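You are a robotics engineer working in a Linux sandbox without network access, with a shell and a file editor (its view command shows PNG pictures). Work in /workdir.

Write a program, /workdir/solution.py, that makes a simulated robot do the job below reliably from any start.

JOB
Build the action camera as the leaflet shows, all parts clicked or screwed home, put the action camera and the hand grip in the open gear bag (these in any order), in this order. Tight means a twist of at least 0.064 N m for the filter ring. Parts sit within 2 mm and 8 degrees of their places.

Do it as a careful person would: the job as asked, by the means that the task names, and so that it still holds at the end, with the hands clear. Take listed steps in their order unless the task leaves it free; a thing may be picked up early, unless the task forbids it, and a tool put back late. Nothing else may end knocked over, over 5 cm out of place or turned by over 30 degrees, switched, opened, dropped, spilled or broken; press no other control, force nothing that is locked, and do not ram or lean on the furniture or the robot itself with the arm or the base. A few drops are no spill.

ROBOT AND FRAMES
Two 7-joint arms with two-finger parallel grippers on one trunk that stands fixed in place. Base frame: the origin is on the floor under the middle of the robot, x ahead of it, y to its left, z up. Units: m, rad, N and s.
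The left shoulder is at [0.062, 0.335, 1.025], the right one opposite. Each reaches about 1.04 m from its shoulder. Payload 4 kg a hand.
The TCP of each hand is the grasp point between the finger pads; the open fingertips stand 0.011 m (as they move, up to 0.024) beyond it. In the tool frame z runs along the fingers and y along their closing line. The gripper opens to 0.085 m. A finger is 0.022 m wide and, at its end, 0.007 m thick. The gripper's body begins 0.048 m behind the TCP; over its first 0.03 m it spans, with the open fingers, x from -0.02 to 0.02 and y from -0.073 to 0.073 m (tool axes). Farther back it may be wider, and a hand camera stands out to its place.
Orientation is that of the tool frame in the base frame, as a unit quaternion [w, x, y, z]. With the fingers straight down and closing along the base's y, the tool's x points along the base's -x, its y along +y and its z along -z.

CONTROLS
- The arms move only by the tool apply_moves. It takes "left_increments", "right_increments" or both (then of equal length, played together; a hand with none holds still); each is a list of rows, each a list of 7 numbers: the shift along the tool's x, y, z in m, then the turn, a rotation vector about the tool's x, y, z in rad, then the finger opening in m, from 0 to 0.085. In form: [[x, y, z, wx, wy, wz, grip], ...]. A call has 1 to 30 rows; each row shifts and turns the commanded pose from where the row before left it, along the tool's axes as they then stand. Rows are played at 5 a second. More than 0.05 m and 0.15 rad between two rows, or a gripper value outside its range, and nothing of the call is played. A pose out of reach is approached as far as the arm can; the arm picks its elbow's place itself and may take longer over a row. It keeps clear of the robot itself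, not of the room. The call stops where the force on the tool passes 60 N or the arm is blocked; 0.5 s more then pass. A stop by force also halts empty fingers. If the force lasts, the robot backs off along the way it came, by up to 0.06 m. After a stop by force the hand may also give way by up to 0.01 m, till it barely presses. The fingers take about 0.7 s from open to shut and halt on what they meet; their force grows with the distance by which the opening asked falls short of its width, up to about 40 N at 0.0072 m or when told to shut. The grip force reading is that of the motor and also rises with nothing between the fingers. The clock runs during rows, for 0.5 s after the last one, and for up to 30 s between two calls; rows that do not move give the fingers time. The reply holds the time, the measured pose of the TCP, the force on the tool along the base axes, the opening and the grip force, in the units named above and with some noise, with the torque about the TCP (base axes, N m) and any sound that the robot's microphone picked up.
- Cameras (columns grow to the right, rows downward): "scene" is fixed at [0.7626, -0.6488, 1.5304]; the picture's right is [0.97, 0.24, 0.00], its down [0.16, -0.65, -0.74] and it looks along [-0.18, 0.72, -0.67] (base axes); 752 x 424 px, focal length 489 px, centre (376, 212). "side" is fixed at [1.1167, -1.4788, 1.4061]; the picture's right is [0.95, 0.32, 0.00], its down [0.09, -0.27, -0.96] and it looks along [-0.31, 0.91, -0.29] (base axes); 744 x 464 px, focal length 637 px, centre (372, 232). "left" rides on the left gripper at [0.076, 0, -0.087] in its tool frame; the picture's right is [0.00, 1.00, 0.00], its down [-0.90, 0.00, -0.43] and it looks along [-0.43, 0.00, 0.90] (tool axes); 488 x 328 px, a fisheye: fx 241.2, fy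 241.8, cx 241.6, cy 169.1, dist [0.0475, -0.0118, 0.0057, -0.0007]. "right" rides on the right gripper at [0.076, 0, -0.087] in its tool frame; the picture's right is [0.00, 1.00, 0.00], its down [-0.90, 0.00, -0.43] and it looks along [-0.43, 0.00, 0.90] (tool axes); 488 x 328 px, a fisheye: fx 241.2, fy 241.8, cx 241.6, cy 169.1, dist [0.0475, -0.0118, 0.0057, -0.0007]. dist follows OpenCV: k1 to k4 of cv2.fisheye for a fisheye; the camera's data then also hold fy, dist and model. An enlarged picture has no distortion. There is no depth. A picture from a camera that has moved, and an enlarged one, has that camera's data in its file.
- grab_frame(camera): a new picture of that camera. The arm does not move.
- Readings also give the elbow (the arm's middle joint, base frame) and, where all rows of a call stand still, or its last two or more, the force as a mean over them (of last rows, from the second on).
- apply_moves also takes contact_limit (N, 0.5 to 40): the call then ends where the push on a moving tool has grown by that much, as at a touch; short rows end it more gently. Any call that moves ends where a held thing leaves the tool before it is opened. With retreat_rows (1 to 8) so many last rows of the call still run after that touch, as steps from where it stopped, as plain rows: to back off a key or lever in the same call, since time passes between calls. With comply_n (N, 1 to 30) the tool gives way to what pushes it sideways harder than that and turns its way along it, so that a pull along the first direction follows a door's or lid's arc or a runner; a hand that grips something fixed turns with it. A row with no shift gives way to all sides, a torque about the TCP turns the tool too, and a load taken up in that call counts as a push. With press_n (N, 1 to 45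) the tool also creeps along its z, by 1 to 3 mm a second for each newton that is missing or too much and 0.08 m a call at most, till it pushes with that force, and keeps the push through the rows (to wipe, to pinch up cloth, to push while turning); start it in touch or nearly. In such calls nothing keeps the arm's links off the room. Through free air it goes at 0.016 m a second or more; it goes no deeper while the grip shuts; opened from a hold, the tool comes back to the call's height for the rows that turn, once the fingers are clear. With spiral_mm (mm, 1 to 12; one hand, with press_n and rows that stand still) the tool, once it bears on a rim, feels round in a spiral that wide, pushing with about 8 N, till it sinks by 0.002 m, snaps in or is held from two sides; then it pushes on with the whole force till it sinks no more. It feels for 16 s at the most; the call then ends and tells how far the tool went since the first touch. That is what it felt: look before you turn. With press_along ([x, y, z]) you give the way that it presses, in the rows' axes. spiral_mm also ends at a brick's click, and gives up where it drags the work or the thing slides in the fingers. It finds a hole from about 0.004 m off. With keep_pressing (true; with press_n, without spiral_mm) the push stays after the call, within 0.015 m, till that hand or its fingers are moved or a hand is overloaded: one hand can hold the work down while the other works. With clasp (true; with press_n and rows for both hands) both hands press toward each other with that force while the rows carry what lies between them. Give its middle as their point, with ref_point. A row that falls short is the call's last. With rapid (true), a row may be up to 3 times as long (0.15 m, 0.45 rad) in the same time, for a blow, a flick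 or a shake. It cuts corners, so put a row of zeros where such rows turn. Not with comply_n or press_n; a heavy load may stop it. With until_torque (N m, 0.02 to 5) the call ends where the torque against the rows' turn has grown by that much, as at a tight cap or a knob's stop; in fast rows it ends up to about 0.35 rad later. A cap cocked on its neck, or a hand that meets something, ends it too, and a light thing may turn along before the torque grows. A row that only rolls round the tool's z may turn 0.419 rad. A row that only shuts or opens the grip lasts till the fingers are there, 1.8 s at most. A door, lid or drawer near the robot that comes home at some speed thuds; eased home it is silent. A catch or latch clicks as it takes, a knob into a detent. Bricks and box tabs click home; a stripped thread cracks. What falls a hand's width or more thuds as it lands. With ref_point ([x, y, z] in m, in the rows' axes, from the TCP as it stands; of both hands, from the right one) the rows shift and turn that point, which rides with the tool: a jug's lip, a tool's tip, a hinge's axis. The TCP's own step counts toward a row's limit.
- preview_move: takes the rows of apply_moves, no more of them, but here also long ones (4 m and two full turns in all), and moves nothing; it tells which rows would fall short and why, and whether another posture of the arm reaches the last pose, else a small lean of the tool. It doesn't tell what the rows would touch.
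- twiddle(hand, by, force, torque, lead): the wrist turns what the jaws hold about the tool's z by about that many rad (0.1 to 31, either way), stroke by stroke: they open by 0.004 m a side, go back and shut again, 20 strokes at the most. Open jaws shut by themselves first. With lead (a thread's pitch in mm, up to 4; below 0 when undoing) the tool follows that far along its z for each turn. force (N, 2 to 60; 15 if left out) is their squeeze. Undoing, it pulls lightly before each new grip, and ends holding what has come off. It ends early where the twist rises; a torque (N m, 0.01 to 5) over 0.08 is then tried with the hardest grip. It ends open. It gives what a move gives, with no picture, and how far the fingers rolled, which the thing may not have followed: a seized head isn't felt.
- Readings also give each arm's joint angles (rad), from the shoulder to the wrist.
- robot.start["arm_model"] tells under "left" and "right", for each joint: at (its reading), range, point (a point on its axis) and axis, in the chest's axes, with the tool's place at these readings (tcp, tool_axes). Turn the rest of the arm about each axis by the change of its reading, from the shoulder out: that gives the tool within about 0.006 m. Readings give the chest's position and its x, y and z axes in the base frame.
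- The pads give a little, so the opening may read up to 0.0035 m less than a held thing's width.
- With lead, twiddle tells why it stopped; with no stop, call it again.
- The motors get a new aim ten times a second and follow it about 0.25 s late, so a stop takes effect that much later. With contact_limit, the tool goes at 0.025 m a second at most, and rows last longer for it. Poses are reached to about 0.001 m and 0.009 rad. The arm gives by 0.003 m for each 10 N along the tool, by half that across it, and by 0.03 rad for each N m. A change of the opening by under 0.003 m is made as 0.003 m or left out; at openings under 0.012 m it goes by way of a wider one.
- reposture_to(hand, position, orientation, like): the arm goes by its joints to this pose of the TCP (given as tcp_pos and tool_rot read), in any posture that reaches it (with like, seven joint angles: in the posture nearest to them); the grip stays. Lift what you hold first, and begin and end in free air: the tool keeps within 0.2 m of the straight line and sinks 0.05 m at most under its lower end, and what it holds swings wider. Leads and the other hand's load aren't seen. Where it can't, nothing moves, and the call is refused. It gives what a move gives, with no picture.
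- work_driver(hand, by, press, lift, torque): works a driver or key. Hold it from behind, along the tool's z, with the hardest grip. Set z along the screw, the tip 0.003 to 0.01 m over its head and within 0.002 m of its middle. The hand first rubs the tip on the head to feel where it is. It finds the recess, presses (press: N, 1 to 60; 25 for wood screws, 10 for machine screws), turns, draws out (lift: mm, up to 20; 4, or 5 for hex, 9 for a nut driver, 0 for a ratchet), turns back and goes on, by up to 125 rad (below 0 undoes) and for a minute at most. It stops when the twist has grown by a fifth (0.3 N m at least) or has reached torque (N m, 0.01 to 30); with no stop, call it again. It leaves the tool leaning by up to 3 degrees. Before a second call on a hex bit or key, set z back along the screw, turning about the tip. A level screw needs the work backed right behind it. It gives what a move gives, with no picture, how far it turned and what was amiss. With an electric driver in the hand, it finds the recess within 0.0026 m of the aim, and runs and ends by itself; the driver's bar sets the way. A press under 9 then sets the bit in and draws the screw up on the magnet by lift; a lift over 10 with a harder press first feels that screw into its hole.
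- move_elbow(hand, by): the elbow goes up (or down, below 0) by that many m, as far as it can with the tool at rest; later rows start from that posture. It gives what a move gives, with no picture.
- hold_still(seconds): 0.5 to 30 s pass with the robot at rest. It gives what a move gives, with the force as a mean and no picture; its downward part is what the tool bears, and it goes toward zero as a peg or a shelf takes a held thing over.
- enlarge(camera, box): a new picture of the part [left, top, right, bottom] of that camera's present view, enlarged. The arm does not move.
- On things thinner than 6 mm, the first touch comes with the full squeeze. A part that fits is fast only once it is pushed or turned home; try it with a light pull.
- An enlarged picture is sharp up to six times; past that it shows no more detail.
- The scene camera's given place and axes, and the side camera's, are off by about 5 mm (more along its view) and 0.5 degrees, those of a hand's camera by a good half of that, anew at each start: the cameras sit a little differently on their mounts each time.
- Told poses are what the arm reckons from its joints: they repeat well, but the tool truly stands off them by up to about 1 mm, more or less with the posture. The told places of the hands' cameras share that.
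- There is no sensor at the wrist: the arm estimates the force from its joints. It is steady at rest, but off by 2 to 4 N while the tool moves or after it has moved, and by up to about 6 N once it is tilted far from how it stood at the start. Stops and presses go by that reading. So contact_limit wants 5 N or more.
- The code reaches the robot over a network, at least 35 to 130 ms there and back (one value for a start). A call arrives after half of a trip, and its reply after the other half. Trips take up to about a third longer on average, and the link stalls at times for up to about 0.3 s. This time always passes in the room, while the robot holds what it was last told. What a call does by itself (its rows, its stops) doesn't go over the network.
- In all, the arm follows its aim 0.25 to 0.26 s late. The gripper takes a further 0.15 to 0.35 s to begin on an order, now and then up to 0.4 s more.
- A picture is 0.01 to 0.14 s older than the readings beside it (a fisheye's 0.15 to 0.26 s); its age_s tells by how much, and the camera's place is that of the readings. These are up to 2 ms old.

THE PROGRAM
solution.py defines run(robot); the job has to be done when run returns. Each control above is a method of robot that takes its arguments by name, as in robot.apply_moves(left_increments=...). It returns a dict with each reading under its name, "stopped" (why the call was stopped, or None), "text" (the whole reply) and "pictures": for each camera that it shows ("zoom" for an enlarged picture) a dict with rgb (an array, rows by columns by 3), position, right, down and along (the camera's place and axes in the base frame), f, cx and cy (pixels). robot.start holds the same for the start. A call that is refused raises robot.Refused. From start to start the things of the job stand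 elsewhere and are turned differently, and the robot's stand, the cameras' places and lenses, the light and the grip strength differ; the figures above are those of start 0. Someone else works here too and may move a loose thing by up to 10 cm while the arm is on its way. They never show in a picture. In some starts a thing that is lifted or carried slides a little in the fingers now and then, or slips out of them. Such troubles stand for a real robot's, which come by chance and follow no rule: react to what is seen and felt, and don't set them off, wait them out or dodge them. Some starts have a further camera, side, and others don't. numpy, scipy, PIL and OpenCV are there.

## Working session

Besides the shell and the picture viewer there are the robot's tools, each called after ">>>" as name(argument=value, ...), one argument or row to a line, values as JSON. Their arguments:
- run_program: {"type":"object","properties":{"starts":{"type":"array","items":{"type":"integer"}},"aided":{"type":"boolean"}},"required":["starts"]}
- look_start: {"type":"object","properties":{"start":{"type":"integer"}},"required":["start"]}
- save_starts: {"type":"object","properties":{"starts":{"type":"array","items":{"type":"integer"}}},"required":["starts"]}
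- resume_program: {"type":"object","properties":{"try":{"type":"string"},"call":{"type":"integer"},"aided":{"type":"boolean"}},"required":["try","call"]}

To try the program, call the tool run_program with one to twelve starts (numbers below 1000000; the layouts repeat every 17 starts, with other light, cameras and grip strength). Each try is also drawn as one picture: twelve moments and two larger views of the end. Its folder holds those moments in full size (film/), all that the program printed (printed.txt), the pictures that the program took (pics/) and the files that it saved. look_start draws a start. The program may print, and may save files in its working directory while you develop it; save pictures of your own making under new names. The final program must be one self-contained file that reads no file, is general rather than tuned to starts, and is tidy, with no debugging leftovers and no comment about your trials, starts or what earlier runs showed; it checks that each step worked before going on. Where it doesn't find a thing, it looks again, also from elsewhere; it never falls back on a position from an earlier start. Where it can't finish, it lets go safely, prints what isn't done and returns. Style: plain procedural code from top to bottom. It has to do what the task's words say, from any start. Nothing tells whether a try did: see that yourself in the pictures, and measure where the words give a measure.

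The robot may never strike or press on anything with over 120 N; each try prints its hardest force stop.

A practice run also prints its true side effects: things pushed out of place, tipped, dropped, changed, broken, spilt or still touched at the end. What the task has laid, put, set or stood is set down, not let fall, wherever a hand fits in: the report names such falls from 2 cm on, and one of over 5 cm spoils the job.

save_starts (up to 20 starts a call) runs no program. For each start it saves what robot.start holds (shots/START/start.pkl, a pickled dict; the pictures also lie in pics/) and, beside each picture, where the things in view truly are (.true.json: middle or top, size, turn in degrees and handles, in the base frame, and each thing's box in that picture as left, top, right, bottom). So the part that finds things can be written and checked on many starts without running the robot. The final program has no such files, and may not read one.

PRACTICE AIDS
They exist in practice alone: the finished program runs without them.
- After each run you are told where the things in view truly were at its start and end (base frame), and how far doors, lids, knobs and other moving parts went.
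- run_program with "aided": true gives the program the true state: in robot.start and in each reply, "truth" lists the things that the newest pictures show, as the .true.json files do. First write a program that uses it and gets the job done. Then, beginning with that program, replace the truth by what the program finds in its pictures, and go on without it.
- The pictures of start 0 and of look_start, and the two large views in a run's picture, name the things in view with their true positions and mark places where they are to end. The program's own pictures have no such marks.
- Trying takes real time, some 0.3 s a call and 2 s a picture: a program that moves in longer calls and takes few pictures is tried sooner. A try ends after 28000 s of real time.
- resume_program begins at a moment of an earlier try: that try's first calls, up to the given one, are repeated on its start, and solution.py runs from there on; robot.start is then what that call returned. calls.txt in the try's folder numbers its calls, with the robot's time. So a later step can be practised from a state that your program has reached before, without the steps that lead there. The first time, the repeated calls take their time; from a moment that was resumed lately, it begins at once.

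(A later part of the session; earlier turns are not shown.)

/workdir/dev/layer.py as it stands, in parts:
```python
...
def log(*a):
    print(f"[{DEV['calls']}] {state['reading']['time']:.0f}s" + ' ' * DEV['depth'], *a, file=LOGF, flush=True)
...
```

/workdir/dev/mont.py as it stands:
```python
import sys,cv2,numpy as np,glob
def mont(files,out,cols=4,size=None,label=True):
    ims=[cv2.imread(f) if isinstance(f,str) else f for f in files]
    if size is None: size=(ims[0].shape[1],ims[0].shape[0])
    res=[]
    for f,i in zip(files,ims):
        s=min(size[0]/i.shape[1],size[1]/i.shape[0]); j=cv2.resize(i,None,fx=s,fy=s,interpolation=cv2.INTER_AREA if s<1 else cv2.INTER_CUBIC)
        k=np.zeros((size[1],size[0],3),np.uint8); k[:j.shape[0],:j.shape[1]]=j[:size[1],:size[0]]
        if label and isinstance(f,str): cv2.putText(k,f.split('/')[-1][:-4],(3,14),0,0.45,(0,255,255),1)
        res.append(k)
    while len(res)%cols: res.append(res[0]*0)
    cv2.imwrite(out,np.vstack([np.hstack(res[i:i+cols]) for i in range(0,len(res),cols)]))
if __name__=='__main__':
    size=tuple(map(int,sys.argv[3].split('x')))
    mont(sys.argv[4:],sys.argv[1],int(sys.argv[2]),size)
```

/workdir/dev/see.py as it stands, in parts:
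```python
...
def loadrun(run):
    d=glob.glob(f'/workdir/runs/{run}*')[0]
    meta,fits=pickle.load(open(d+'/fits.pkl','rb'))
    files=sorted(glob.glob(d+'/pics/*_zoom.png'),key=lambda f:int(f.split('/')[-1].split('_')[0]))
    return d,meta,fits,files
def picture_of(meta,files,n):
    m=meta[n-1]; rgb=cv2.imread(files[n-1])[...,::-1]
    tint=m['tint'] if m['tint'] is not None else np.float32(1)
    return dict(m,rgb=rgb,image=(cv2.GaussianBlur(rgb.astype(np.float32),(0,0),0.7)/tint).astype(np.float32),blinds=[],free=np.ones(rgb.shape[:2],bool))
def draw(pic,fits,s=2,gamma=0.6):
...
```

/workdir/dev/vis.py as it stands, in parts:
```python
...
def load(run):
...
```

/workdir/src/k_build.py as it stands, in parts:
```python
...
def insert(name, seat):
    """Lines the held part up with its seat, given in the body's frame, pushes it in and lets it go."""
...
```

```bash
cd /workdir; for s in 66 61 64; do echo == $s; awk '/INJECT memory|left the tool/{f=1} /fit battery/{f=0} f' runs/019_start$s/log.txt | grep -v "find_furn\|survey\|locate body\|settle\|> recover\|> fit\|^\[[0-9]*\] [0-9]*s   *MISHAP\|find_part [hfblsc]" | head -42 | cut -c1-170; done
```

```text
== 66
[70] 148s   INJECT memory card 4 16 <563.0,-25.1,769.6 y155.3 t0.0>
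[83] 175s  find_part memory card [pic20,pic21,pic22,pic23] = [<559.7,-24.4,750.1 y152.7 t90.0>,1.502]   0.9s
[89] 208s  locate memory card =  <558.8,-24.5,750.2 y64.0 t90.0> true [0.548, -0.019, 0.75] 52.0 90 [0.82, 0.82] 1.5s
[89] 208s  > put_aside memory card [memory card]
[93] 214s   locate memory card =  <559.3,-24.3,750.6 y41.1 t90.0> true [0.548, -0.019, 0.75] 52.0 90 [0.82, 0.79] 1.5s
[93] 214s   > put_aside body [memory card,memory card]
[95] 218s    > pick body left 0.048 <0.0,0.0,24.5 y-0.0 t0.0>
[97] 223s     measure body pic30 = True <486.9,-30.4,749.5 y29.8 t0.2> d=[-0.08  0.82  0.21] [0.82] 0.3s
[99] 226s     guard <487.0,-30.7,776.6 y29.5 t0.5> F [-1.9, 0.3, -0.3] Tz 0.04 w 0.0591 
[102] 229s    > set_down <470.0,-32.0,749.0 y-30.0 t0.0>
[104] 233s     measure_grip pic31 = True d=[-0.81 -0.    0.39] r=[ 0.08 -0.11 -0.18] [0.76, 0.76] 0.4s
[106] 235s     guard <471.0,-33.0,774.4 y-30.1 t0.2> F [0.3, -0.6, -2.1] Tz 0.1 w 0.0479 
[107] 236s     guard STOP <471.0,-32.9,774.4 y-30.1 t0.2> F [0.7, 0.4, -1.3] Tz 0.02 w 0.0479 
[110] 239s     measure body pic32 = True <470.8,-32.1,748.8 y-29.8 t0.1> d=[ 0.71  0.26 -0.48] [0.81] 0.3s
[116] 256s   locate memory card =  <559.4,-24.1,750.4 y30.9 t90.0> true [0.548, -0.019, 0.75] 58.0 90 [0.84, 0.84] 1.7s
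[116] 256s   > pick memory card right 0.032 <-22.4,-0.0,31.0 y0.0 t34.4>
[117] 261s    JOINTS apply_moves right [ 0.72  1.09 -0.56  1.64  1.59  1.44  0.53] [0.51 1.07 0.46 0.59]
[118] 261s    measure memory card pic35 = True <559.5,-24.4,750.8 y145.7 t89.8> d=[ 0.14 -0.33  0.45] [0.83] 0.3s
[119] 262s    JOINTS apply_moves right [ 0.72  1.1  -0.56  1.64  1.59  1.44  0.53] [0.51 1.07 0.47 0.6 ]
[120] 264s    JOINTS apply_moves right [ 0.73  1.14 -0.54  1.63  1.61  1.42  0.49] [0.51 1.07 0.43 0.55]
[120] 264s    guard <532.4,-10.2,776.9 y152.8 t55.4> F [2.0, 0.0, 4.0] Tz 0.02 w 0.0432 
[121] 265s    JOINTS apply_moves right [ 0.73  1.15 -0.54  1.63  1.61  1.42  0.49] [0.51 1.07 0.42 0.54]
[122] 267s    JOINTS apply_moves right [ 0.74  1.16 -0.53  1.63  1.61  1.42  0.48] [0.51 1.07 0.41 0.53]
[122] 267s    guard STOP <532.2,-10.4,770.9 y152.7 t55.6> F [1.0, -0.9, 3.5] Tz -0.02 w 0.0432 
[123] 269s    JOINTS apply_moves right [ 0.74  1.15 -0.53  1.63  1.61  1.42  0.48] [0.51 1.07 0.41 0.53]
[124] 270s    JOINTS apply_moves right [ 0.73  1.12 -0.54  1.63  1.6   1.42  0.5 ] [0.51 1.07 0.44 0.56]
[124] 270s   > set_down <577.2,-18.4,753.1 y-45.2 t0.0>
[127] 278s    measure_grip pic36 = True d=[ 2.78  0.05 -0.05] r=[-0.05  4.95  0.01] [0.7, 0.98] 0.3s
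[127] 278s    measure holder pic36 = True <579.3,-19.0,748.6 y134.9 t0.0> d=[ 2.09 -0.62 -0.54] [0.52] 0.3s
[129] 282s    guard STOP <565.1,-4.3,789.9 y-45.1 t29.7> F [-1.0, 0.8, 1.4] Tz 0.13 w 0.032 in body [87.82 65.64  9.84]
[131] 283s    measure_grip pic37 = True d=[-0.02 -0.11  0.11] r=[-0.03 -0.    0.  ] [1.0, 0.9] 0.3s
[131] 283s    measure holder pic37 = True <578.3,-17.7,748.5 y135.1 t0.0> d=[-1.07  1.25 -0.06] [0.78] 0.2s
[133] 286s    guard STOP <563.5,-3.4,790.9 y-44.6 t29.4> F [-0.6, 0.5, 2.0] Tz 0.16 w 0.032 in body [85.94 66.02 10.62]
[135] 287s    measure_grip pic38 = True d=[-0.07 -0.01  0.1 ] r=[-0.01 -0.04  0.01] [0.99, 0.97] 0.2s
[135] 287s    measure holder pic38 = True <577.8,-17.5,748.1 y134.9 t0.0> d=[-0.5   0.25 -0.4 ] [0.92] 0.3s
[137] 290s    guard STOP <562.5,-2.7,790.4 y-45.2 t29.3> F [0.0, -0.6, 2.3] Tz 0.06 w 0.032 in body [84.62 65.87  9.99]
[139] 291s    measure_grip pic39 = True d=[ 0.15 -0.03 -0.13] r=[-0.01  0.03  0.01] [0.89, 0.93] 0.3s
[139] 291s    measure holder pic39 = True <578.4,-17.8,748.6 y135.0 t0.0> d=[ 0.67 -0.3   0.52] [0.88] 0.3s
[142] 296s    guard <564.5,-4.5,783.4 y-44.7 t29.4> F [-1.4, -0.1, 0.9] Tz 0.18 w 0.032 in body [87.4  65.49  3.2 ]
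[146] 303s  locate memory card =  <578.4,-17.7,749.0 y135.0 t0.0> true [0.577, -0.018, 0.761] 135.0 5 [0.65] 0.8s
[146] 303s  > pick memory card right 0.002 <0.0,0.0,37.4 y-90.0 t0.0>
[148] 307s   measure memory card pic41 = False <578.4,-17.7,749.0 y135.0 t0.0> d=[0. 0. 0.] [0.39] 0.3s
== 61
[69] 156s   INJECT memory card 1 14 <545.8,80.0,770.9 y89.8 t0.1>
[82] 180s  find_part memory card [pic20,pic21,pic22,pic23] = [<545.5,78.1,758.3 y88.6 t0.0>,0.037]   0.9s
[95] 227s  find_part memory card [pic25,pic26,pic27,pic28] = [<546.0,79.5,749.0 y88.8 t0.0>,0.528]   0.6s
[99] 251s  locate memory card =  <546.1,79.6,749.1 y89.7 t0.1> true [0.545, 0.08, 0.761] -90.0 0 [0.72] 0.7s
[99] 251s  > pick memory card left 0.002 <0.0,0.0,37.4 y-90.0 t0.0>
[101] 255s   measure memory card pic31 = True <545.2,80.1,748.5 y89.5 t0.0> d=[-0.85  0.53 -0.62] [0.9] 0.3s
[103] 258s   guard <545.2,80.6,788.7 y-0.6 t0.2> F [-0.6, -0.7, -0.2] Tz 0.06 w 0.0128 
[106] 261s  > insert memory card <29.0,0.0,4.0 y-0.0 t0.0>
[107] 263s   INJECT memory card 6 14 <513.6,67.0,774.7 y56.3 t0.3>
[120] 288s  find_part memory card [pic32,pic33,pic34,pic35] = [<512.3,65.3,750.1 y53.3 t90.0>,0.780]   0.9s
[126] 318s  find_part memory card [pic38] = [<510.9,64.1,750.1 y58.4 t90.0>,0.220]   0.3s
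[130] 326s  find_part memory card [pic40] = [<511.6,64.8,750.1 y47.3 t90.0>,0.265]   0.4s
[139] 346s  find_part memory card [pic41,pic42,pic43,pic44] = [<512.3,65.7,750.1 y52.1 t90.0>,0.738]   0.7s
[143] 369s  locate memory card =  <524.5,81.5,749.0 y51.8 t0.0> true [0.517, 0.074, 0.757] -128.0 53 [0.46] 0.6s
[143] 369s  > pick memory card left 0.002 <0.0,0.0,37.4 y-90.0 t0.0>
[145] 373s   measure memory card pic47 = False <524.5,81.5,749.0 y51.8 t0.0> d=[0. 0. 0.] [0.38] 0.2s
[147] 376s  locate memory card =  <523.2,79.6,749.0 y53.0 t0.1> true [0.517, 0.074, 0.757] -128.0 53 [0.55] 0.5s
[147] 376s  > pick memory card left 0.002 <0.0,0.0,37.4 y-90.0 t0.0>
[149] 378s   measure memory card pic49 = False <523.2,79.6,749.0 y53.0 t0.1> d=[0. 0. 0.] [0.36] 0.3s
[153] 385s  find_part memory card [pic51] = [<595.4,-110.9,749.0 y-0.1 t0.0>,0.284]   0.4s
[155] 389s  locate memory card =  <594.7,-127.3,742.8 y-0.1 t23.8> true [0.517, 0.074, 0.757] -128.0 53 [0.37, 0.89] 2.5s
[155] 389s  > pick memory card left 0.002 <0.0,0.0,37.4 y-90.0 t0.0>
[156] 393s   TRUTH moved front cover [0.535, -0.175, 0.76] -> [0.533, -0.114, 0.76] -91.0 0
[157] 393s   measure memory card pic53 = True <594.1,-131.2,743.3 y-0.1 t23.9> d=[-0.68 -3.85  0.51] [0.67] 0.2s
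[159] 396s   guard <597.2,-116.0,780.7 y-88.2 t24.0> F [0.0, 0.4, -0.5] Tz -0.03 w 0.0132 
[172] 421s  find_part memory card [pic54,pic55,pic56,pic57] = [<512.4,65.4,750.1 y52.6 t90.0>,0.747]   0.8s
[178] 447s  find_part memory card [pic60] = [<511.2,62.5,750.1 y58.9 t90.0>,0.169]   0.3s
[182] 454s  find_part memory card [pic62] = [<510.8,63.0,750.1 y57.5 t90.0>,0.159]   0.4s
[191] 474s  find_part memory card [pic63,pic64,pic65,pic66] = [<512.1,66.0,750.1 y52.6 t90.0>,0.747]   0.7s
[195] 496s  locate memory card =  <524.8,81.1,749.0 y51.7 t0.0> true [0.517, 0.074, 0.757] -128.0 53 [0.59] 0.6s
[195] 496s  > pick memory card left 0.002 <0.0,0.0,37.4 y-90.0 t0.0>
[197] 500s   measure memory card pic69 = False <524.8,81.1,749.0 y51.7 t0.0> d=[0. 0. 0.] [0.27] 0.2s
[199] 503s  locate memory card =  <523.1,79.7,749.0 y52.9 t0.1> true [0.517, 0.074, 0.757] -128.0 53 [0.54] 0.5s
[199] 503s  > pick memory card left 0.002 <0.0,0.0,37.4 y-90.0 t0.0>
[201] 506s   measure memory card pic71 = False <523.1,79.7,749.0 y52.9 t0.1> d=[0. 0. 0.] [0.34] 0.3s
[205] 512s  find_part memory card [pic73] = [<595.5,-33.8,749.0 y177.6 t0.0>,0.227]   0.4s
[207] 516s  locate memory card =  <595.7,-43.4,747.8 y-0.1 t8.4> true [0.517, 0.074, 0.757] -128.0 53 [0.32, 0.86] 2.5s
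[207] 516s  > pick memory card left 0.002 <0.0,0.0,37.4 y-90.0 t0.0>
[209] 520s   measure memory card pic75 = True <595.0,-49.3,748.0 y0.1 t8.9> d=[-0.67 -5.95  0.24] [0.58] 0.3s
[211] 523s   guard <598.0,-44.8,787.7 y-89.5 t8.6> F [0.0, 1.7, -0.2] Tz 0.09 w 0.0128 
[224] 548s  find_part memory card [pic76,pic77,pic78,pic79] = [<512.2,65.6,750.1 y53.1 t90.0>,0.778]   0.6s
[230] 576s  find_part memory card [pic82] = [<511.0,64.0,750.1 y59.1 t90.0>,0.220]   0.4s
== 64
[51] 122s   TEXT ['stopped in row 4 (right hand): the held thing left the tool; the commanded pose is now the measured one']
[62] 146s  find_part memory card [pic16,pic17,pic18,pic19] = [<577.1,52.5,749.0 y136.5 t0.0>,0.334]   0.9s
[66] 171s  locate memory card =  <576.5,52.6,749.1 y134.8 t0.1> true [0.576, 0.053, 0.761] -45.0 0 [0.93] 0.8s
[66] 171s  > pick memory card right 0.002 <0.0,0.0,37.4 y-90.0 t0.0>
[70] 187s   measure memory card pic22 = True <576.4,53.4,748.8 y134.8 t0.0> d=[-0.08  0.84 -0.31] [0.95] 0.3s
[72] 190s   guard <576.5,53.4,789.1 y44.8 t0.3> F [-1.4, 2.3, 0.4] Tz 0.04 w 0.0128 
[75] 194s  > insert memory card <29.0,0.0,4.0 y180.0 t0.0>
[76] 196s   INJECT memory card 8 18 <609.7,1.5,760.3 y84.6 t0.3>
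[89] 224s  find_part memory card [pic23,pic24,pic25,pic26] = [<610.3,2.3,749.0 y84.9 t0.0>,0.705]   0.6s
[93] 248s  locate memory card =  <609.8,1.1,749.0 y84.6 t0.1> true [0.61, 0.001, 0.761] -95.0 0 [0.87] 0.6s
[93] 248s  > pick memory card right 0.002 <0.0,0.0,37.4 y-90.0 t0.0>
[97] 264s   measure memory card pic29 = True <609.8,1.7,748.7 y84.5 t0.0> d=[-0.01  0.58 -0.31] [0.97] 0.4s
[99] 267s   guard <609.4,1.3,788.2 y-5.3 t0.3> F [-1.2, 0.7, -0.1] Tz 0.06 w 0.0131 
[102] 271s  > insert memory card <29.0,-0.0,4.0 y180.0 t0.0>
[104] 274s   measure_grip pic30 = True d=[-0.79 -0.   -0.02] r=[ 0.   -0.22  0.  ] [0.99, 0.95] 0.3s
[104] 274s   measure body pic30 = True <652.4,-55.5,748.7 y-138.4 t0.0> d=[ 0.39  0.31 -0.62] [0.9] 0.3s
[106] 278s   guard <631.1,-75.3,803.5 y-48.4 t0.4> F [-2.0, 2.7, 1.0] Tz 0.04 w 0.002 in body [29.23 -0.04 17.67]
[107] 278s   measure_grip pic31 = True d=[-0.09  0.03  0.06] r=[-0.02 -0.12 -0.01] [0.99, 0.79] 0.3s
[107] 278s   measure body pic31 = True <652.5,-55.2,749.0 y-138.4 t0.0> d=[0.15 0.25 0.28] [0.84] 0.0s
[111] 284s   guard STOP <631.6,-75.2,798.7 y-48.4 t0.4> F [-2.0, 1.6, -0.3] Tz 0.0 w 0.002 in body [29.08  0.22 12.54]
[112] 285s   press 10 <632.1,-74.7,798.5 y-48.4 t0.5> F [-4.0, 0.5, 10.5] Tz 0.0 w 0.002 in body [28.25  0.29 12.34]
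[118] 290s   measure_grip pic32 = True d=[-0.04 -0.01  0.07] r=[-0.   -0.05 -0.  ] [0.98, 0.91] 0.3s
[118] 290s   measure body pic32 = True <653.2,-54.8,748.8 y-138.8 t0.1> d=[ 0.65  0.38 -0.15] [0.84] 0.1s
[125] 298s   guard STOP <632.0,-74.9,798.7 y-48.9 t0.6> F [-3.5, 0.9, -1.4] Tz 0.1 w 0.002 in body [29.16  0.45 12.59]
[126] 300s   press 10 <633.0,-74.6,798.5 y-48.8 t0.5> F [-5.0, 0.1, 9.6] Tz 0.11 w 0.002 in body [28.17  0.79 12.4 ]
[134] 307s   measure_grip pic33 = True d=[-0.05  0.02  0.04] r=[-0.01 -0.02  0.  ] [0.99, 0.91] 0.2s
[134] 307s   measure body pic33 = True <653.9,-54.6,748.9 y-138.8 t0.0> d=[0.71 0.2  0.05] [0.81] 0.0s
[138] 313s   guard STOP <632.3,-74.6,790.1 y-48.8 t0.3> F [-3.2, 3.5, -0.1] Tz 0.08 w 0.002 in body [29.45 -0.21  3.91]
[139] 315s   press 10 <633.0,-73.9,789.8 y-48.7 t0.6> F [-4.4, 2.2, 9.8] Tz 0.14 w 0.002 in body [28.3  -0.11  3.6 ]
[146] 322s  gap_of memory card = 0.262  [0.86, 0.84, 0.83, 0.84, 0.77, 0.75, 0.73, 0.72] 0.7s
```

```bash
cd /workdir; cat > /tmp/sl.py <<'E'
import pickle,re,glob,numpy as np
np.set_printoptions(precision=0,suppress=True)
for d in sorted(glob.glob('runs/01[89]_*')):
    L=open(d+'/log.txt').read().split('\n')
    T={int(l.split()[0]):float(l.split()[1]) for l in open(d+'/calls.txt') if l[0].isdigit()}
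    for i,l in enumerate(L):
        if 'left the tool' in l and 'TEXT' in l:
            c=int(l[1:l.index(']')]); J={j[0]:j[3] for j in pickle.load(open(d+'/joints.pkl','rb'))}
            nm=[x for x in L[:i] if '> pick' in x]
            print(d[5:],c,len(nm),nm[-1].split('pick')[1][:14],l.split('stopped')[1][:12],[( (J[k]-J[c-2])[:3,3]*1e3,round(T[k]-T[c-2],1)) for k in (c-1,c) if k in J and c-2 in J])
E
python3 /tmp/sl.py; python3 dev/see.py 2>&1 | head -5; cat dev/see.py
```

```text
018_start35 405 10  body left 0.0  in row 25 ( [(array([ 0., -1., 16.]), 1.4), (array([ -4., 258.,  71.]), 7.8)]
018_start40 165 6  front cover r  in row 6 (r [(array([-0., -0., 15.]), 1.4), (array([-76., -17.,  22.]), 3.5)]
018_start41 82 2  battery left   in row 10 ( [(array([ 0., -0., 16.]), 1.3), (array([-141.,  -80.,   50.]), 3.7)]
018_start42 235 8  front cover r  in row 2 (r [(array([ 0.,  0., -1.]), 1.8), (array([-0.,  0., -0.]), 3.0)]
018_start47 51 1  memory card r  in row 6 (r [(array([-0.,  0., 16.]), 1.3), (array([ 12., -35.,  36.]), 2.9)]
018_start55 404 10  hand grip lef  in row 17 ( [(array([ 0., -0., 15.]), 1.4), (array([103., 271.,  51.]), 5.3)]
018_start62 89 3  memory card l  in row 5 (l [(array([-0., -0., 16.]), 1.4), (array([-17., -62.,  42.]), 2.9)]
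019_start53 52 1  memory card r  in row 14 ( [(array([ 0.,  0., 17.]), 1.4), (array([ -65., -173.,   50.]), 4.9)]
019_start64 51 1  memory card r  in row 4 (r [(array([ 0., -0., -1.]), 1.4), (array([-0.,  0., 16.]), 3.0)]
019_start66 251 15  memory card r  in row 7 (r [(array([ 0.,  0., 16.]), 1.4), (array([-73., -41.,  25.]), 3.3)]
Traceback (most recent call last):
  File "/workdir/dev/see.py", line 28, in <module>
    d,meta,fits,files=loadrun(sys.argv[1]); ims=[]
                              ~~~~~~~~^^^
IndexError: list index out of range
# usage: see.py run out cols size n[:by] ...   overlays the last fit of each kind on picture n
import sys,pickle,glob,cv2,numpy as np
sys.path.insert(0,'/workdir/dev')
from mont import mont
for _f in sorted(glob.glob('/workdir/src/[a-f]_*.py')): exec(compile(open(_f).read(),_f,'exec'))
def loadrun(run):
    d=glob.glob(f'/workdir/runs/{run}*')[0]
    meta,fits=pickle.load(open(d+'/fits.pkl','rb'))
    files=sorted(glob.glob(d+'/pics/*_zoom.png'),key=lambda f:int(f.split('/')[-1].split('_')[0]))
    return d,meta,fits,files
def picture_of(meta,files,n):
    m=meta[n-1]; rgb=cv2.imread(files[n-1])[...,::-1]
    tint=m['tint'] if m['tint'] is not None else np.float32(1)
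    return dict(m,rgb=rgb,image=(cv2.GaussianBlur(rgb.astype(np.float32),(0,0),0.7)/tint).astype(np.float32),blinds=[],free=np.ones(rgb.shape[:2],bool))
def draw(pic,fits,s=2,gamma=0.6):
    im=np.ascontiguousarray((255*(pic['rgb']/255.)**gamma).astype('uint8')[...,::-1]); im=cv2.resize(im,None,fx=s,fy=s,interpolation=cv2.INTER_CUBIC)
    for f in fits:
        cam=f['tool']@f['mount']; view=inverse(cam)@f['pose']; e=visible_edges(f['shape'],inverse(view)[:3,3])
        e=e[~hidden(carry(f['pose'],e[:,:3]),cam[:3,3],f['blinds'],0.0005)]
        u=pixels(pic,carry(view,e[:,:3])); k=inside(pic,u,0); e=e[k]; u=u[k]
        if not len(u): continue
        n=unit(pixels(pic,carry(view,e[:,:3]+MM*e[:,3:6]))-u)[:,::-1]*(1,-1)
        o,t=edge_offsets(pic,u,n,1.0)
        for q,tt in zip(u,t): cv2.circle(im,tuple(int(v) for v in np.round(((q+.5)*s-.5)*16)),20,(0,255,0) if tt>0.4 else (0,0,255),-1,cv2.LINE_AA,4)
    cv2.putText(im,f"{pic['n']} "+' '.join(f"{f['by']} {f['share']:.2f}" for f in fits),(5,22),0,0.7,(0,255,255),2)
    return im
if __name__=='__main__':
    d,meta,fits,files=loadrun(sys.argv[1]); ims=[]
    for a in sys.argv[4:]:
        n=int(a.rstrip('-')); best={}
        for f in fits:
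            if f['n']==n and not a.endswith('-') and (f['by'] not in best or f['share']>best[f['by']]['share']): best[f['by']]=f
        ims.append(draw(picture_of(meta,files,n),list(best.values())))
    mont(ims,'/tmp/v.png',int(sys.argv[2]),(int(sys.argv[3]),)*2)
```

```bash
cd /workdir; for s in 53 59 60; do echo == $s; awk '/INJECT memory|left the tool/{f=1} /fit lens/{f=0} f' runs/019_start$s/log.txt | grep -v "find_furn\|survey\|settle\|> recover\|> fit\|^\[[0-9]*\] [0-9]*s    *MISHAP\|find_part [hflsc]\|JOINTS" | head -$([ $s = 60 ] && echo 75 || echo 14) | cut -c1-150; done
```

```text
== 53
[52] 127s   TEXT ['stopped in row 14 (right hand): the held thing left the tool; the commanded pose is now the measured one']
[52] 127s  MISHAP the memory card slipped out of the fingers
[63] 148s  find_part body [pic16,pic17,pic18,pic19] = [<363.5,-55.5,749.0 y-18.2 t0.0>,0.607]   0.7s
[63] 148s  find_part battery [pic16,pic17,pic18,pic19] = [<392.9,86.0,749.0 y5.7 t0.0>,0.694]   0.7s
[63] 148s  find_part memory card [pic16,pic17,pic18,pic19] = [<491.7,82.3,749.0 y1.4 t0.0>,0.109]   1.1s
[65] 173s  locate body =  <362.9,-54.7,748.6 y-17.9 t0.1> true [0.362, -0.054, 0.756] -18.0 0 [0.72] 0.8s
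[65] 173s  MISHAP the memory card isn't to be seen
[76] 195s  find_part body [pic21,pic22,pic23,pic24] = [<363.7,-55.3,749.0 y-17.6 t0.0>,0.605]   0.6s
[76] 195s  find_part battery [pic21,pic22,pic23,pic24] = [<393.0,86.2,749.0 y5.1 t0.0>,0.670]   0.7s
[76] 195s  find_part memory card [pic21,pic22,pic23,pic24] = [<491.5,79.8,749.0 y-0.6 t0.0>,0.119]   0.8s
[78] 214s  locate body =  <363.1,-54.0,749.5 y-18.0 t0.0> true [0.362, -0.054, 0.756] -18.0 0 [0.69] 0.7s
[78] 214s  MISHAP the memory card isn't to be seen
[89] 236s  find_part body [pic26,pic27,pic28,pic29] = [<364.0,-55.6,749.0 y-18.6 t0.0>,0.596]   0.9s
[89] 236s  find_part battery [pic26,pic27,pic28,pic29] = [<393.4,85.7,749.0 y5.4 t0.0>,0.638]   1.0s
== 59
[69] 148s   INJECT memory card 8 13 <611.7,-101.2,774.2 y121.7 t0.2>
[71] 151s  MISHAP the memory card slipped out of the fingers
[82] 174s  find_part body [pic20,pic21,pic22,pic23] = [<615.6,-77.5,749.0 y-60.0 t0.0>,1.109]   0.9s
[82] 174s  find_part battery [pic20,pic21,pic22,pic23] = [<490.0,52.1,749.0 y122.7 t0.0>,1.314]   1.0s
[82] 174s  find_part memory card [pic20,pic21,pic22,pic23] = [<613.5,19.3,749.0 y132.3 t0.0>,0.001]   0.8s
[84] 200s  locate body =  <615.6,-77.5,749.4 y-59.9 t0.0> true [0.614, -0.078, 0.756] -60.0 0 [0.93] 0.7s
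[84] 200s  MISHAP the memory card isn't to be seen
[95] 223s  find_part body [pic25,pic26,pic27,pic28] = [<615.7,-77.7,749.0 y-59.6 t0.0>,1.157]   0.8s
[95] 223s  find_part battery [pic25,pic26,pic27,pic28] = [<490.1,52.1,749.0 y122.7 t0.0>,1.321]   0.7s
[95] 223s  find_part memory card [pic25,pic26,pic27,pic28] = [<612.9,19.1,749.0 y134.3 t0.0>,0.067]   0.8s
[97] 242s  locate body =  <614.8,-77.9,749.3 y-59.8 t0.1> true [0.614, -0.078, 0.756] -60.0 0 [0.86] 0.7s
[97] 242s  MISHAP the memory card isn't to be seen
[108] 265s  find_part body [pic30,pic31,pic32,pic33] = [<616.0,-77.7,749.0 y-59.6 t0.0>,1.184]   0.7s
[108] 265s  find_part battery [pic30,pic31,pic32,pic33] = [<490.1,52.0,749.0 y122.9 t0.0>,1.294]   0.8s
== 60
[72] 149s   INJECT memory card 6 13 <541.3,-35.3,774.3 y100.0 t0.2>
[74] 152s  MISHAP the memory card slipped out of the fingers
[85] 175s  find_part body [pic21,pic22,pic23,pic24] = [<576.1,-43.1,749.0 y-100.9 t0.0>,1.306]   0.6s
[85] 175s  find_part battery [pic21,pic22,pic23,pic24] = [<530.7,128.9,740.0 y138.6 t0.0>,0.816]   0.7s
[85] 175s  find_part memory card [pic21,pic22,pic23,pic24] = [<554.2,-24.0,749.0 y168.1 t0.0>,0.217]   0.5s
[87] 195s  locate body =  <575.5,-42.7,749.7 y-101.1 t0.0> true [0.575, -0.042, 0.756] -101.0 0 [0.91] 0.8s
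[87] 195s  > put_aside body
[89] 197s   locate body =  <575.5,-42.8,749.7 y-101.1 t0.0> true [0.575, -0.042, 0.756] -101.0 0 [0.91] 0.8s
[89] 197s   > pick body right 0.074 <0.0,0.0,18.2 y90.0 t0.0>
[94] 214s    measure body pic27 = True <576.4,-43.4,749.4 y-100.7 t0.1> d=[ 0.92 -0.57 -0.23] [0.89] 0.4s
[96] 217s    guard <576.6,-43.7,770.4 y-11.0 t0.3> F [-1.1, -0.2, 0.9] Tz 0.11 w 0.0852 
[99] 220s   > set_down <574.0,-90.0,749.0 y-90.0 t0.0>
[101] 222s    measure_grip pic28 = True d=[-0.89  0.04 -0.16] r=[ 0.06 -0.04  0.05] [0.81, 0.81] 0.3s
[103] 225s    guard <576.0,-90.4,767.6 y0.0 t0.3> F [-2.0, -0.4, 2.2] Tz 0.18 w 0.074 
[104] 226s    guard STOP <575.8,-90.5,767.6 y0.0 t0.3> F [-2.1, -0.7, 2.3] Tz 0.2 w 0.074 
[107] 229s    measure body pic29 = True <575.3,-90.7,749.2 y-90.3 t0.0> d=[ 0.61 -0.07 -0.13] [0.85] 0.4s
[111] 236s  find_part memory card [pic31] = [<720.1,-141.3,749.0 y47.6 t0.0>,0.151]   0.4s
[115] 243s  find_part memory card [pic33] = [<815.7,-192.7,749.0 y45.7 t0.0>,0.175]   0.4s
[115] 243s  MISHAP the memory card isn't where it was seen
[124] 264s  find_part body [pic34,pic35,pic36,pic37] = [<574.8,-91.0,749.0 y-90.4 t0.0>,1.140]   0.6s
[124] 264s  find_part battery [pic34,pic35,pic36,pic37] = [<530.4,129.1,740.0 y137.5 t0.0>,0.768]   0.8s
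[124] 264s  find_part memory card [pic34,pic35,pic36,pic37] = [<401.7,7.8,749.0 y14.2 t0.0>,0.114]   0.7s
[126] 286s  locate body =  <574.4,-89.9,749.6 y-90.5 t0.0> true [0.574, -0.089, 0.756] -90.0 0 [0.93] 0.7s
[126] 286s  MISHAP the memory card isn't to be seen
[137] 308s  find_part body [pic39,pic40,pic41,pic42] = [<574.5,-90.7,749.0 y-90.4 t0.0>,1.098]   0.7s
[137] 308s  find_part battery [pic39,pic40,pic41,pic42] = [<530.8,129.3,740.0 y138.6 t0.0>,0.799]   0.8s
[137] 308s  find_part memory card [pic39,pic40,pic41,pic42] = [<543.5,-183.1,749.0 y50.5 t0.0>,0.070]   0.8s
[139] 327s  locate body =  <574.8,-89.9,748.8 y-90.2 t0.1> true [0.574, -0.089, 0.756] -90.0 0 [0.88] 0.9s
[139] 327s  MISHAP the memory card isn't to be seen
[150] 348s  find_part body [pic44,pic45,pic46,pic47] = [<574.5,-90.7,749.0 y-90.2 t0.0>,1.118]   0.5s
[150] 348s  find_part battery [pic44,pic45,pic46,pic47] = [<530.5,128.9,740.0 y138.1 t0.0>,0.809]   0.5s
[150] 348s  find_part memory card [pic44,pic45,pic46,pic47] = [<514.2,-132.2,749.0 y116.8 t0.0>,0.123]   0.5s
[152] 367s  locate body =  <574.4,-89.8,749.5 y-90.5 t0.0> true [0.574, -0.089, 0.756] -90.0 0 [0.94] 0.6s
[154] 370s  locate memory card =  <516.3,-132.9,742.2 y112.8 t3.5> true [0.533, -0.035, 0.765] -84.0 90 [0.55, 0.82] 1.0s
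[154] 370s  > put_aside lens module [memory card]
[156] 374s   locate lens module =  <519.3,-152.2,749.2 y112.7 t0.0> true [0.519, -0.151, 0.767] -67.0 0 [0.87] 0.9s
[156] 374s   > pick lens module left 0.041 <3.1,0.0,36.2 y180.0 t8.6>
[158] 378s    measure lens module pic51 = True <520.3,-151.8,749.4 y112.9 t0.2> d=[0.92 0.47 0.21] [0.83] 0.3s
[160] 381s    guard <519.4,-148.8,789.1 y-67.0 t8.9> F [-0.3, -1.2, 1.1] Tz 0.24 w 0.0524 
[163] 385s   > set_down <504.0,-70.0,749.0 y150.0 t0.0>
[164] 386s    INJECT lens module 4 10 <523.9,-108.0,779.7 y131.2 t0.6>
[166] 390s  MISHAP the lens module slipped out of the fingers
[177] 412s  find_part body [pic52,pic53,pic54,pic55] = [<576.0,-90.5,749.0 y-89.6 t0.0>,1.041]   0.7s
[177] 412s  find_part battery [pic52,pic53,pic54,pic55] = [<530.7,129.2,740.0 y138.8 t0.0>,0.806]   0.6s
[177] 412s  find_part memory card [pic52,pic53,pic54,pic55] = [<394.3,9.4,750.1 y-134.6 t90.0>,0.047]   0.8s
[179] 432s  locate body =  <576.4,-90.0,749.0 y-89.5 t0.1> true [0.575, -0.089, 0.756] -89.0 0 [0.87] 0.7s
[179] 432s  > put_aside body
[181] 435s   locate body =  <576.1,-90.2,749.0 y-89.4 t0.1> true [0.575, -0.089, 0.756] -89.0 0 [0.87] 0.6s
[181] 435s   > pick body right 0.074 <0.0,0.0,18.2 y90.0 t0.0>
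[183] 438s    measure body pic58 = True <576.3,-89.6,748.9 y-89.4 t0.1> d=[ 0.18  0.6  -0.17] [0.89] 0.4s
[185] 441s    guard <576.3,-89.2,769.3 y0.5 t0.2> F [-1.3, -0.3, 0.4] Tz 0.21 w 0.0848 
[188] 445s   > set_down <572.0,-44.0,749.0 y-90.0 t0.0>
[190] 447s    measure_grip pic59 = True d=[-0.65  0.02 -0.12] r=[ 0.05  0.19 -0.06] [0.82, 0.82] 0.4s
[192] 449s    guard <572.5,-44.3,767.6 y-0.2 t0.2> F [-1.2, -0.6, 2.4] Tz 0.09 w 0.074 
[193] 451s    guard STOP <572.4,-44.2,767.6 y-0.2 t0.2> F [-2.8, -1.2, 2.1] Tz 0.13 w 0.074 
[196] 453s    measure body pic60 = True <572.6,-43.9,749.3 y-90.1 t0.0> d=[0.96 0.3  0.2 ] [0.87] 0.3s
[196] 453s  MISHAP the memory card isn't to be seen
[207] 476s  find_part body [pic61,pic62,pic63,pic64] = [<572.6,-44.3,749.0 y-89.8 t0.0>,1.298]   0.6s
[207] 476s  find_part battery [pic61,pic62,pic63,pic64] = [<530.4,129.0,740.0 y137.1 t0.0>,0.788]   0.6s
[207] 476s  find_part memory card [pic61,pic62,pic63,pic64] = [<547.4,-27.3,749.0 y177.6 t0.0>,0.166]   0.5s
[209] 495s  locate body =  <571.9,-44.0,749.4 y-90.5 t0.1> true [0.571, -0.043, 0.756] -90.0 0 [0.86] 0.8s
[209] 495s  > put_aside body
[211] 497s   locate body =  <571.9,-43.9,749.5 y-90.5 t0.0> true [0.571, -0.043, 0.756] -90.0 0 [0.86] 0.7s
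[211] 497s   > pick body right 0.074 <0.0,0.0,18.2 y90.0 t0.0>
[216] 514s    measure body pic67 = True <572.6,-44.1,748.9 y-90.1 t0.0> d=[ 0.7  -0.19 -0.55] [0.85] 0.4s
[218] 517s    guard <572.3,-44.1,770.2 y-0.1 t0.3> F [-1.1, -1.4, 1.7] Tz 0.15 w 0.0848 
[221] 521s   > set_down <596.0,-68.0,749.0 y-90.0 t0.0>
[223] 523s    measure_grip pic68 = True d=[-0.54  0.03  0.  ] r=[0.08 0.1  0.02] [0.82, 0.82] 0.3s
[225] 525s    guard <597.7,-67.9,768.3 y0.0 t0.2> F [-1.1, -0.8, 0.5] Tz 0.09 w 0.074 
[226] 526s    guard STOP <597.8,-67.8,767.8 y-0.1 t0.2> F [-1.8, -0.8, 1.4] Tz 0.11 w 0.074 
[229] 529s    measure body pic69 = True <597.3,-67.9,749.1 y-90.2 t0.1> d=[ 0.75 -0.01  0.1 ] [0.89] 0.3s
[231] 532s  locate memory card =  <527.1,-37.4,749.0 y96.0 t0.0> true [0.533, -0.035, 0.765] -84.0 90 [0.47] 0.7s
[231] 532s  > pick memory card right 0.002 <0.0,0.0,37.4 y-90.0 t0.0>
[233] 536s   measure memory card pic71 = True <529.4,-35.5,748.2 y95.6 t0.1> d=[ 2.29  1.93 -0.82] [0.79] 0.3s
[235] 539s   guard <529.2,-35.2,788.4 y5.6 t0.3> F [-0.1, -1.5, 0.8] Tz 0.16 w 0.0124 
```

```bash
cd /workdir; python3 - <<'E'
import sys,cv2
sys.path.insert(0,'dev')
exec(open('dev/see.py').read().split("if __name__")[0])
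ims=[]
for run,ns in (('019_start53',[20]),('019_start59',[24]),('019_start60',[71]),('019_start61',[46,47]),('019_start52',[-1]),('019_start56',[-2]),('019_start58',[-3])):
    d,meta,fits,files=loadrun(run)
    for n in ns:
        n=n if n>0 else len(meta)+n+1
        best={}
        for f in fits:
            if f['n']==n and (f['by'] not in best or f['share']>best[f['by']]['share']): best[f['by']]=f
        ims.append(draw(picture_of(meta,files,n),list(best.values())))
mont(ims,'/tmp/v.png',4,(400,400))
E
```

```text
(no output)
```

View /tmp/v.png

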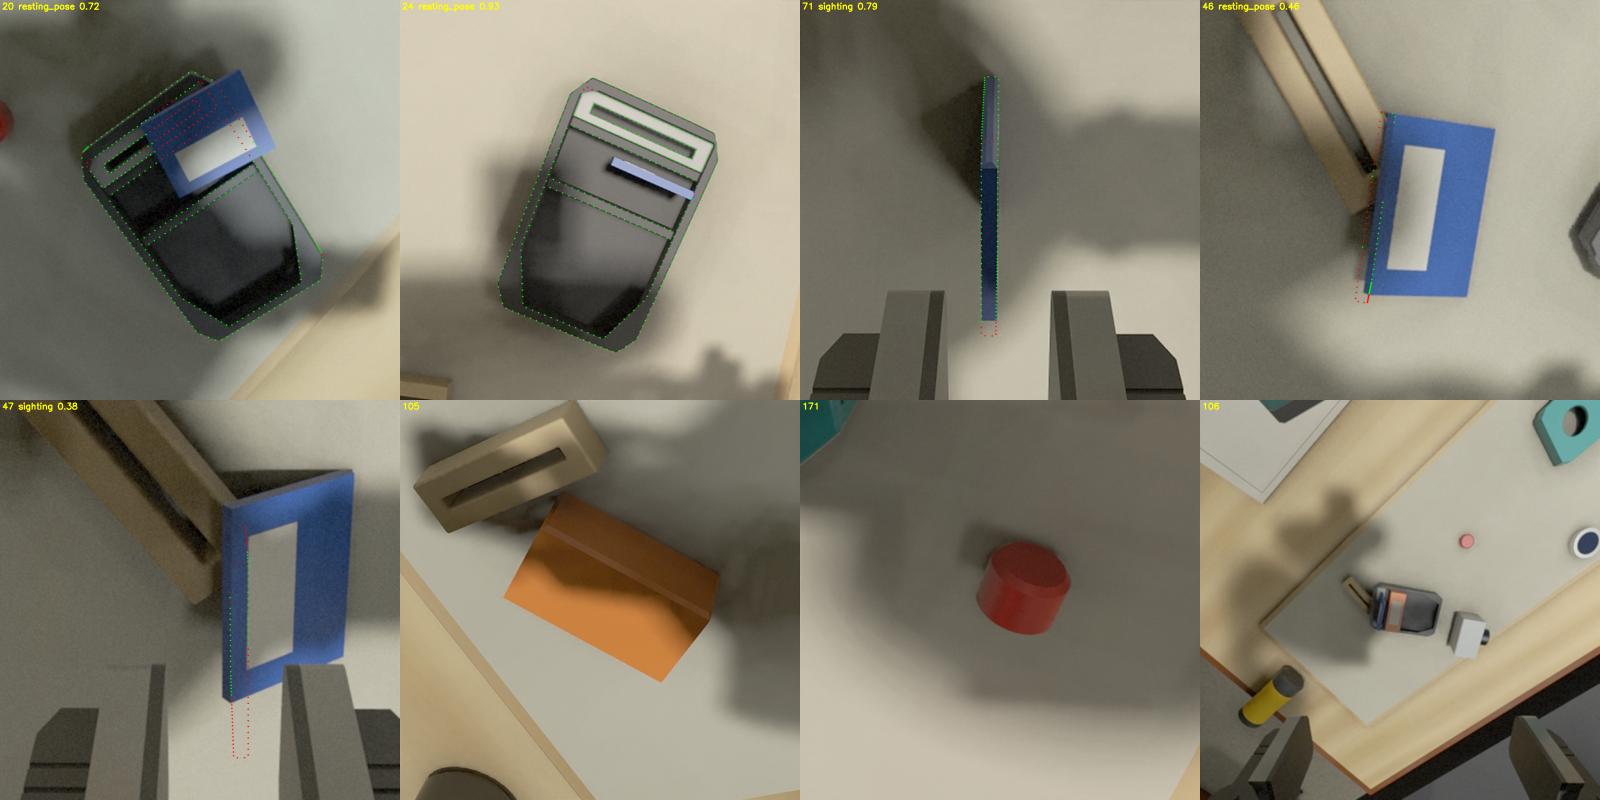

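```bash
cd /workdir; grep -n "pick memory\|missed\|guard STOP\|left the tool\|locate memory" runs/019_start66/log.txt | awk 'NR>14' | grep -v "s   *MISHAP the fingers missed the memory card$" | cut -c1-150 | tail -32; echo; grep -A8 "pick memory" runs/019_start65/log.txt | grep "TEXT\|guard STOP\|pick mem" | cut -c1-200 | tail -8
```

```text
112:[154] 315s  locate memory card =  <578.5,-17.7,749.0 y135.1 t0.1> true [0.577, -0.018, 0.761] 135.0 5 [0.61] 0.7s
113:[154] 315s  > pick memory card right 0.002 <0.0,0.0,37.4 y-90.0 t0.0>
115:[158] 321s  locate memory card =  <578.4,-17.9,749.1 y135.1 t0.1> true [0.577, -0.018, 0.761] 135.0 5 [0.62] 0.6s
116:[158] 321s  > pick memory card right 0.002 <0.0,0.0,37.4 y-90.0 t0.0>
136:[175] 371s  locate memory card =  <579.0,-18.9,749.1 y134.9 t0.0> true [0.577, -0.018, 0.761] 135.0 5 [0.61] 0.6s
137:[175] 371s  > pick memory card right 0.002 <0.0,0.0,37.4 y-90.0 t0.0>
139:[181] 389s  locate memory card =  <578.3,-18.0,749.1 y135.0 t0.0> true [0.577, -0.018, 0.761] 135.0 5 [0.67] 0.7s
140:[181] 389s  > pick memory card right 0.002 <0.0,0.0,37.4 y-90.0 t0.0>
162:[204] 451s  locate memory card =  <578.6,-19.0,749.2 y134.9 t0.0> true [0.577, -0.018, 0.761] 135.0 5 [0.61] 0.7s
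163:[204] 451s  > pick memory card right 0.002 <0.0,0.0,37.4 y-90.0 t0.0>
165:[210] 470s  locate memory card =  <578.3,-17.7,749.1 y135.0 t0.1> true [0.577, -0.018, 0.761] 135.0 5 [0.63] 0.7s
166:[210] 470s  > pick memory card right 0.002 <0.0,0.0,37.4 y-90.0 t0.0>
168:[214] 476s  locate memory card =  <578.4,-17.7,749.1 y135.0 t0.1> true [0.577, -0.018, 0.761] 135.0 5 [0.61] 0.7s
169:[214] 476s  > pick memory card right 0.002 <0.0,0.0,37.4 y-90.0 t0.0>
191:[237] 536s  locate memory card =  <579.0,-19.2,749.1 y134.9 t0.0> true [0.577, -0.018, 0.761] 135.0 5 [0.6] 0.7s
192:[237] 536s  > pick memory card right 0.002 <0.0,0.0,37.4 y-90.0 t0.0>
194:[243] 555s  locate memory card =  <578.2,-17.8,749.0 y135.0 t0.0> true [0.577, -0.018, 0.761] 135.0 5 [0.69] 0.7s
195:[243] 555s  > pick memory card right 0.002 <0.0,0.0,37.4 y-90.0 t0.0>
200:[251] 566s   TEXT ['stopped in row 7 (right hand): the held thing left the tool; the commanded pose is now the measured one']
230:[278] 633s    guard STOP <564.1,-106.7,777.5 y-29.8 t10.1> F [1.0, -1.3, -1.3] Tz 0.09 w 0.0479 
232:[285] 645s  locate memory card =  <531.8,-35.9,750.3 y147.6 t90.0> true [0.526, -0.047, 0.75] -118.0 90 [0.86, 0.86] 1.6s
234:[289] 656s   locate memory card =  <531.5,-35.9,750.2 y144.1 t90.0> true [0.526, -0.047, 0.75] -118.0 90 [0.87, 0.87] 1.4s
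235:[289] 656s   > pick memory card left 0.032 <-25.5,-0.0,12.9 y0.0 t90.0>
239:[296] 671s    guard STOP <526.4,-47.8,770.9 y-113.1 t0.3> F [-0.7, 0.1, 1.5] Tz 0.09 w 0.0429 
260:[314] 724s  locate memory card =  <529.7,-34.7,750.4 y-165.3 t90.0> true [0.523, -0.046, 0.75] -138.0 90 [0.61, 0.63] 1.4s
262:[318] 736s   locate memory card =  <529.7,-34.2,750.3 y-124.5 t90.0> true [0.523, -0.046, 0.75] -138.0 90 [0.62, 0.48] 1.6s
263:[318] 736s   > pick memory card right 0.032 <-25.5,-0.0,12.9 y116.6 t90.0>
267:[324] 749s    guard STOP <524.3,-47.0,771.6 y66.8 t0.1> F [-0.9, 1.7, 0.9] Tz 0.13 w 0.0432 
288:[342] 805s  locate memory card =  <524.9,-33.5,750.5 y158.2 t90.0> true [0.519, -0.044, 0.75] -138.0 90 [0.88, 0.88] 1.5s
290:[346] 816s   locate memory card =  <525.1,-33.0,750.2 y141.1 t90.0> true [0.519, -0.044, 0.75] -138.0 90 [0.86, 0.86] 1.4s
291:[346] 816s   > pick memory card left 0.032 <-25.5,-0.0,12.9 y0.0 t90.0>
295:[353] 831s    guard STOP <519.1,-45.0,770.8 y-113.8 t0.0> F [-0.2, 0.3, 1.0] Tz -0.09 w 0.0432 

[270] 680s    TEXT ['stops so far: 1, the hardest at 60 N']
[271] 681s    TEXT ['stops so far: 1, the hardest at 60 N']
[295] 751s   > pick memory card right 0.032 <-25.5,-0.0,12.9 y0.0 t90.0>
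[296] 760s    TEXT ['stops so far: 1, the hardest at 60 N']
[297] 760s    TEXT ['stops so far: 1, the hardest at 60 N']
[299] 762s    TEXT ['stops so far: 1, the hardest at 60 N']
[300] 764s    TEXT ['stops so far: 1, the hardest at 60 N']
[301] 764s    TEXT ['stops so far: 1, the hardest at 60 N']
```

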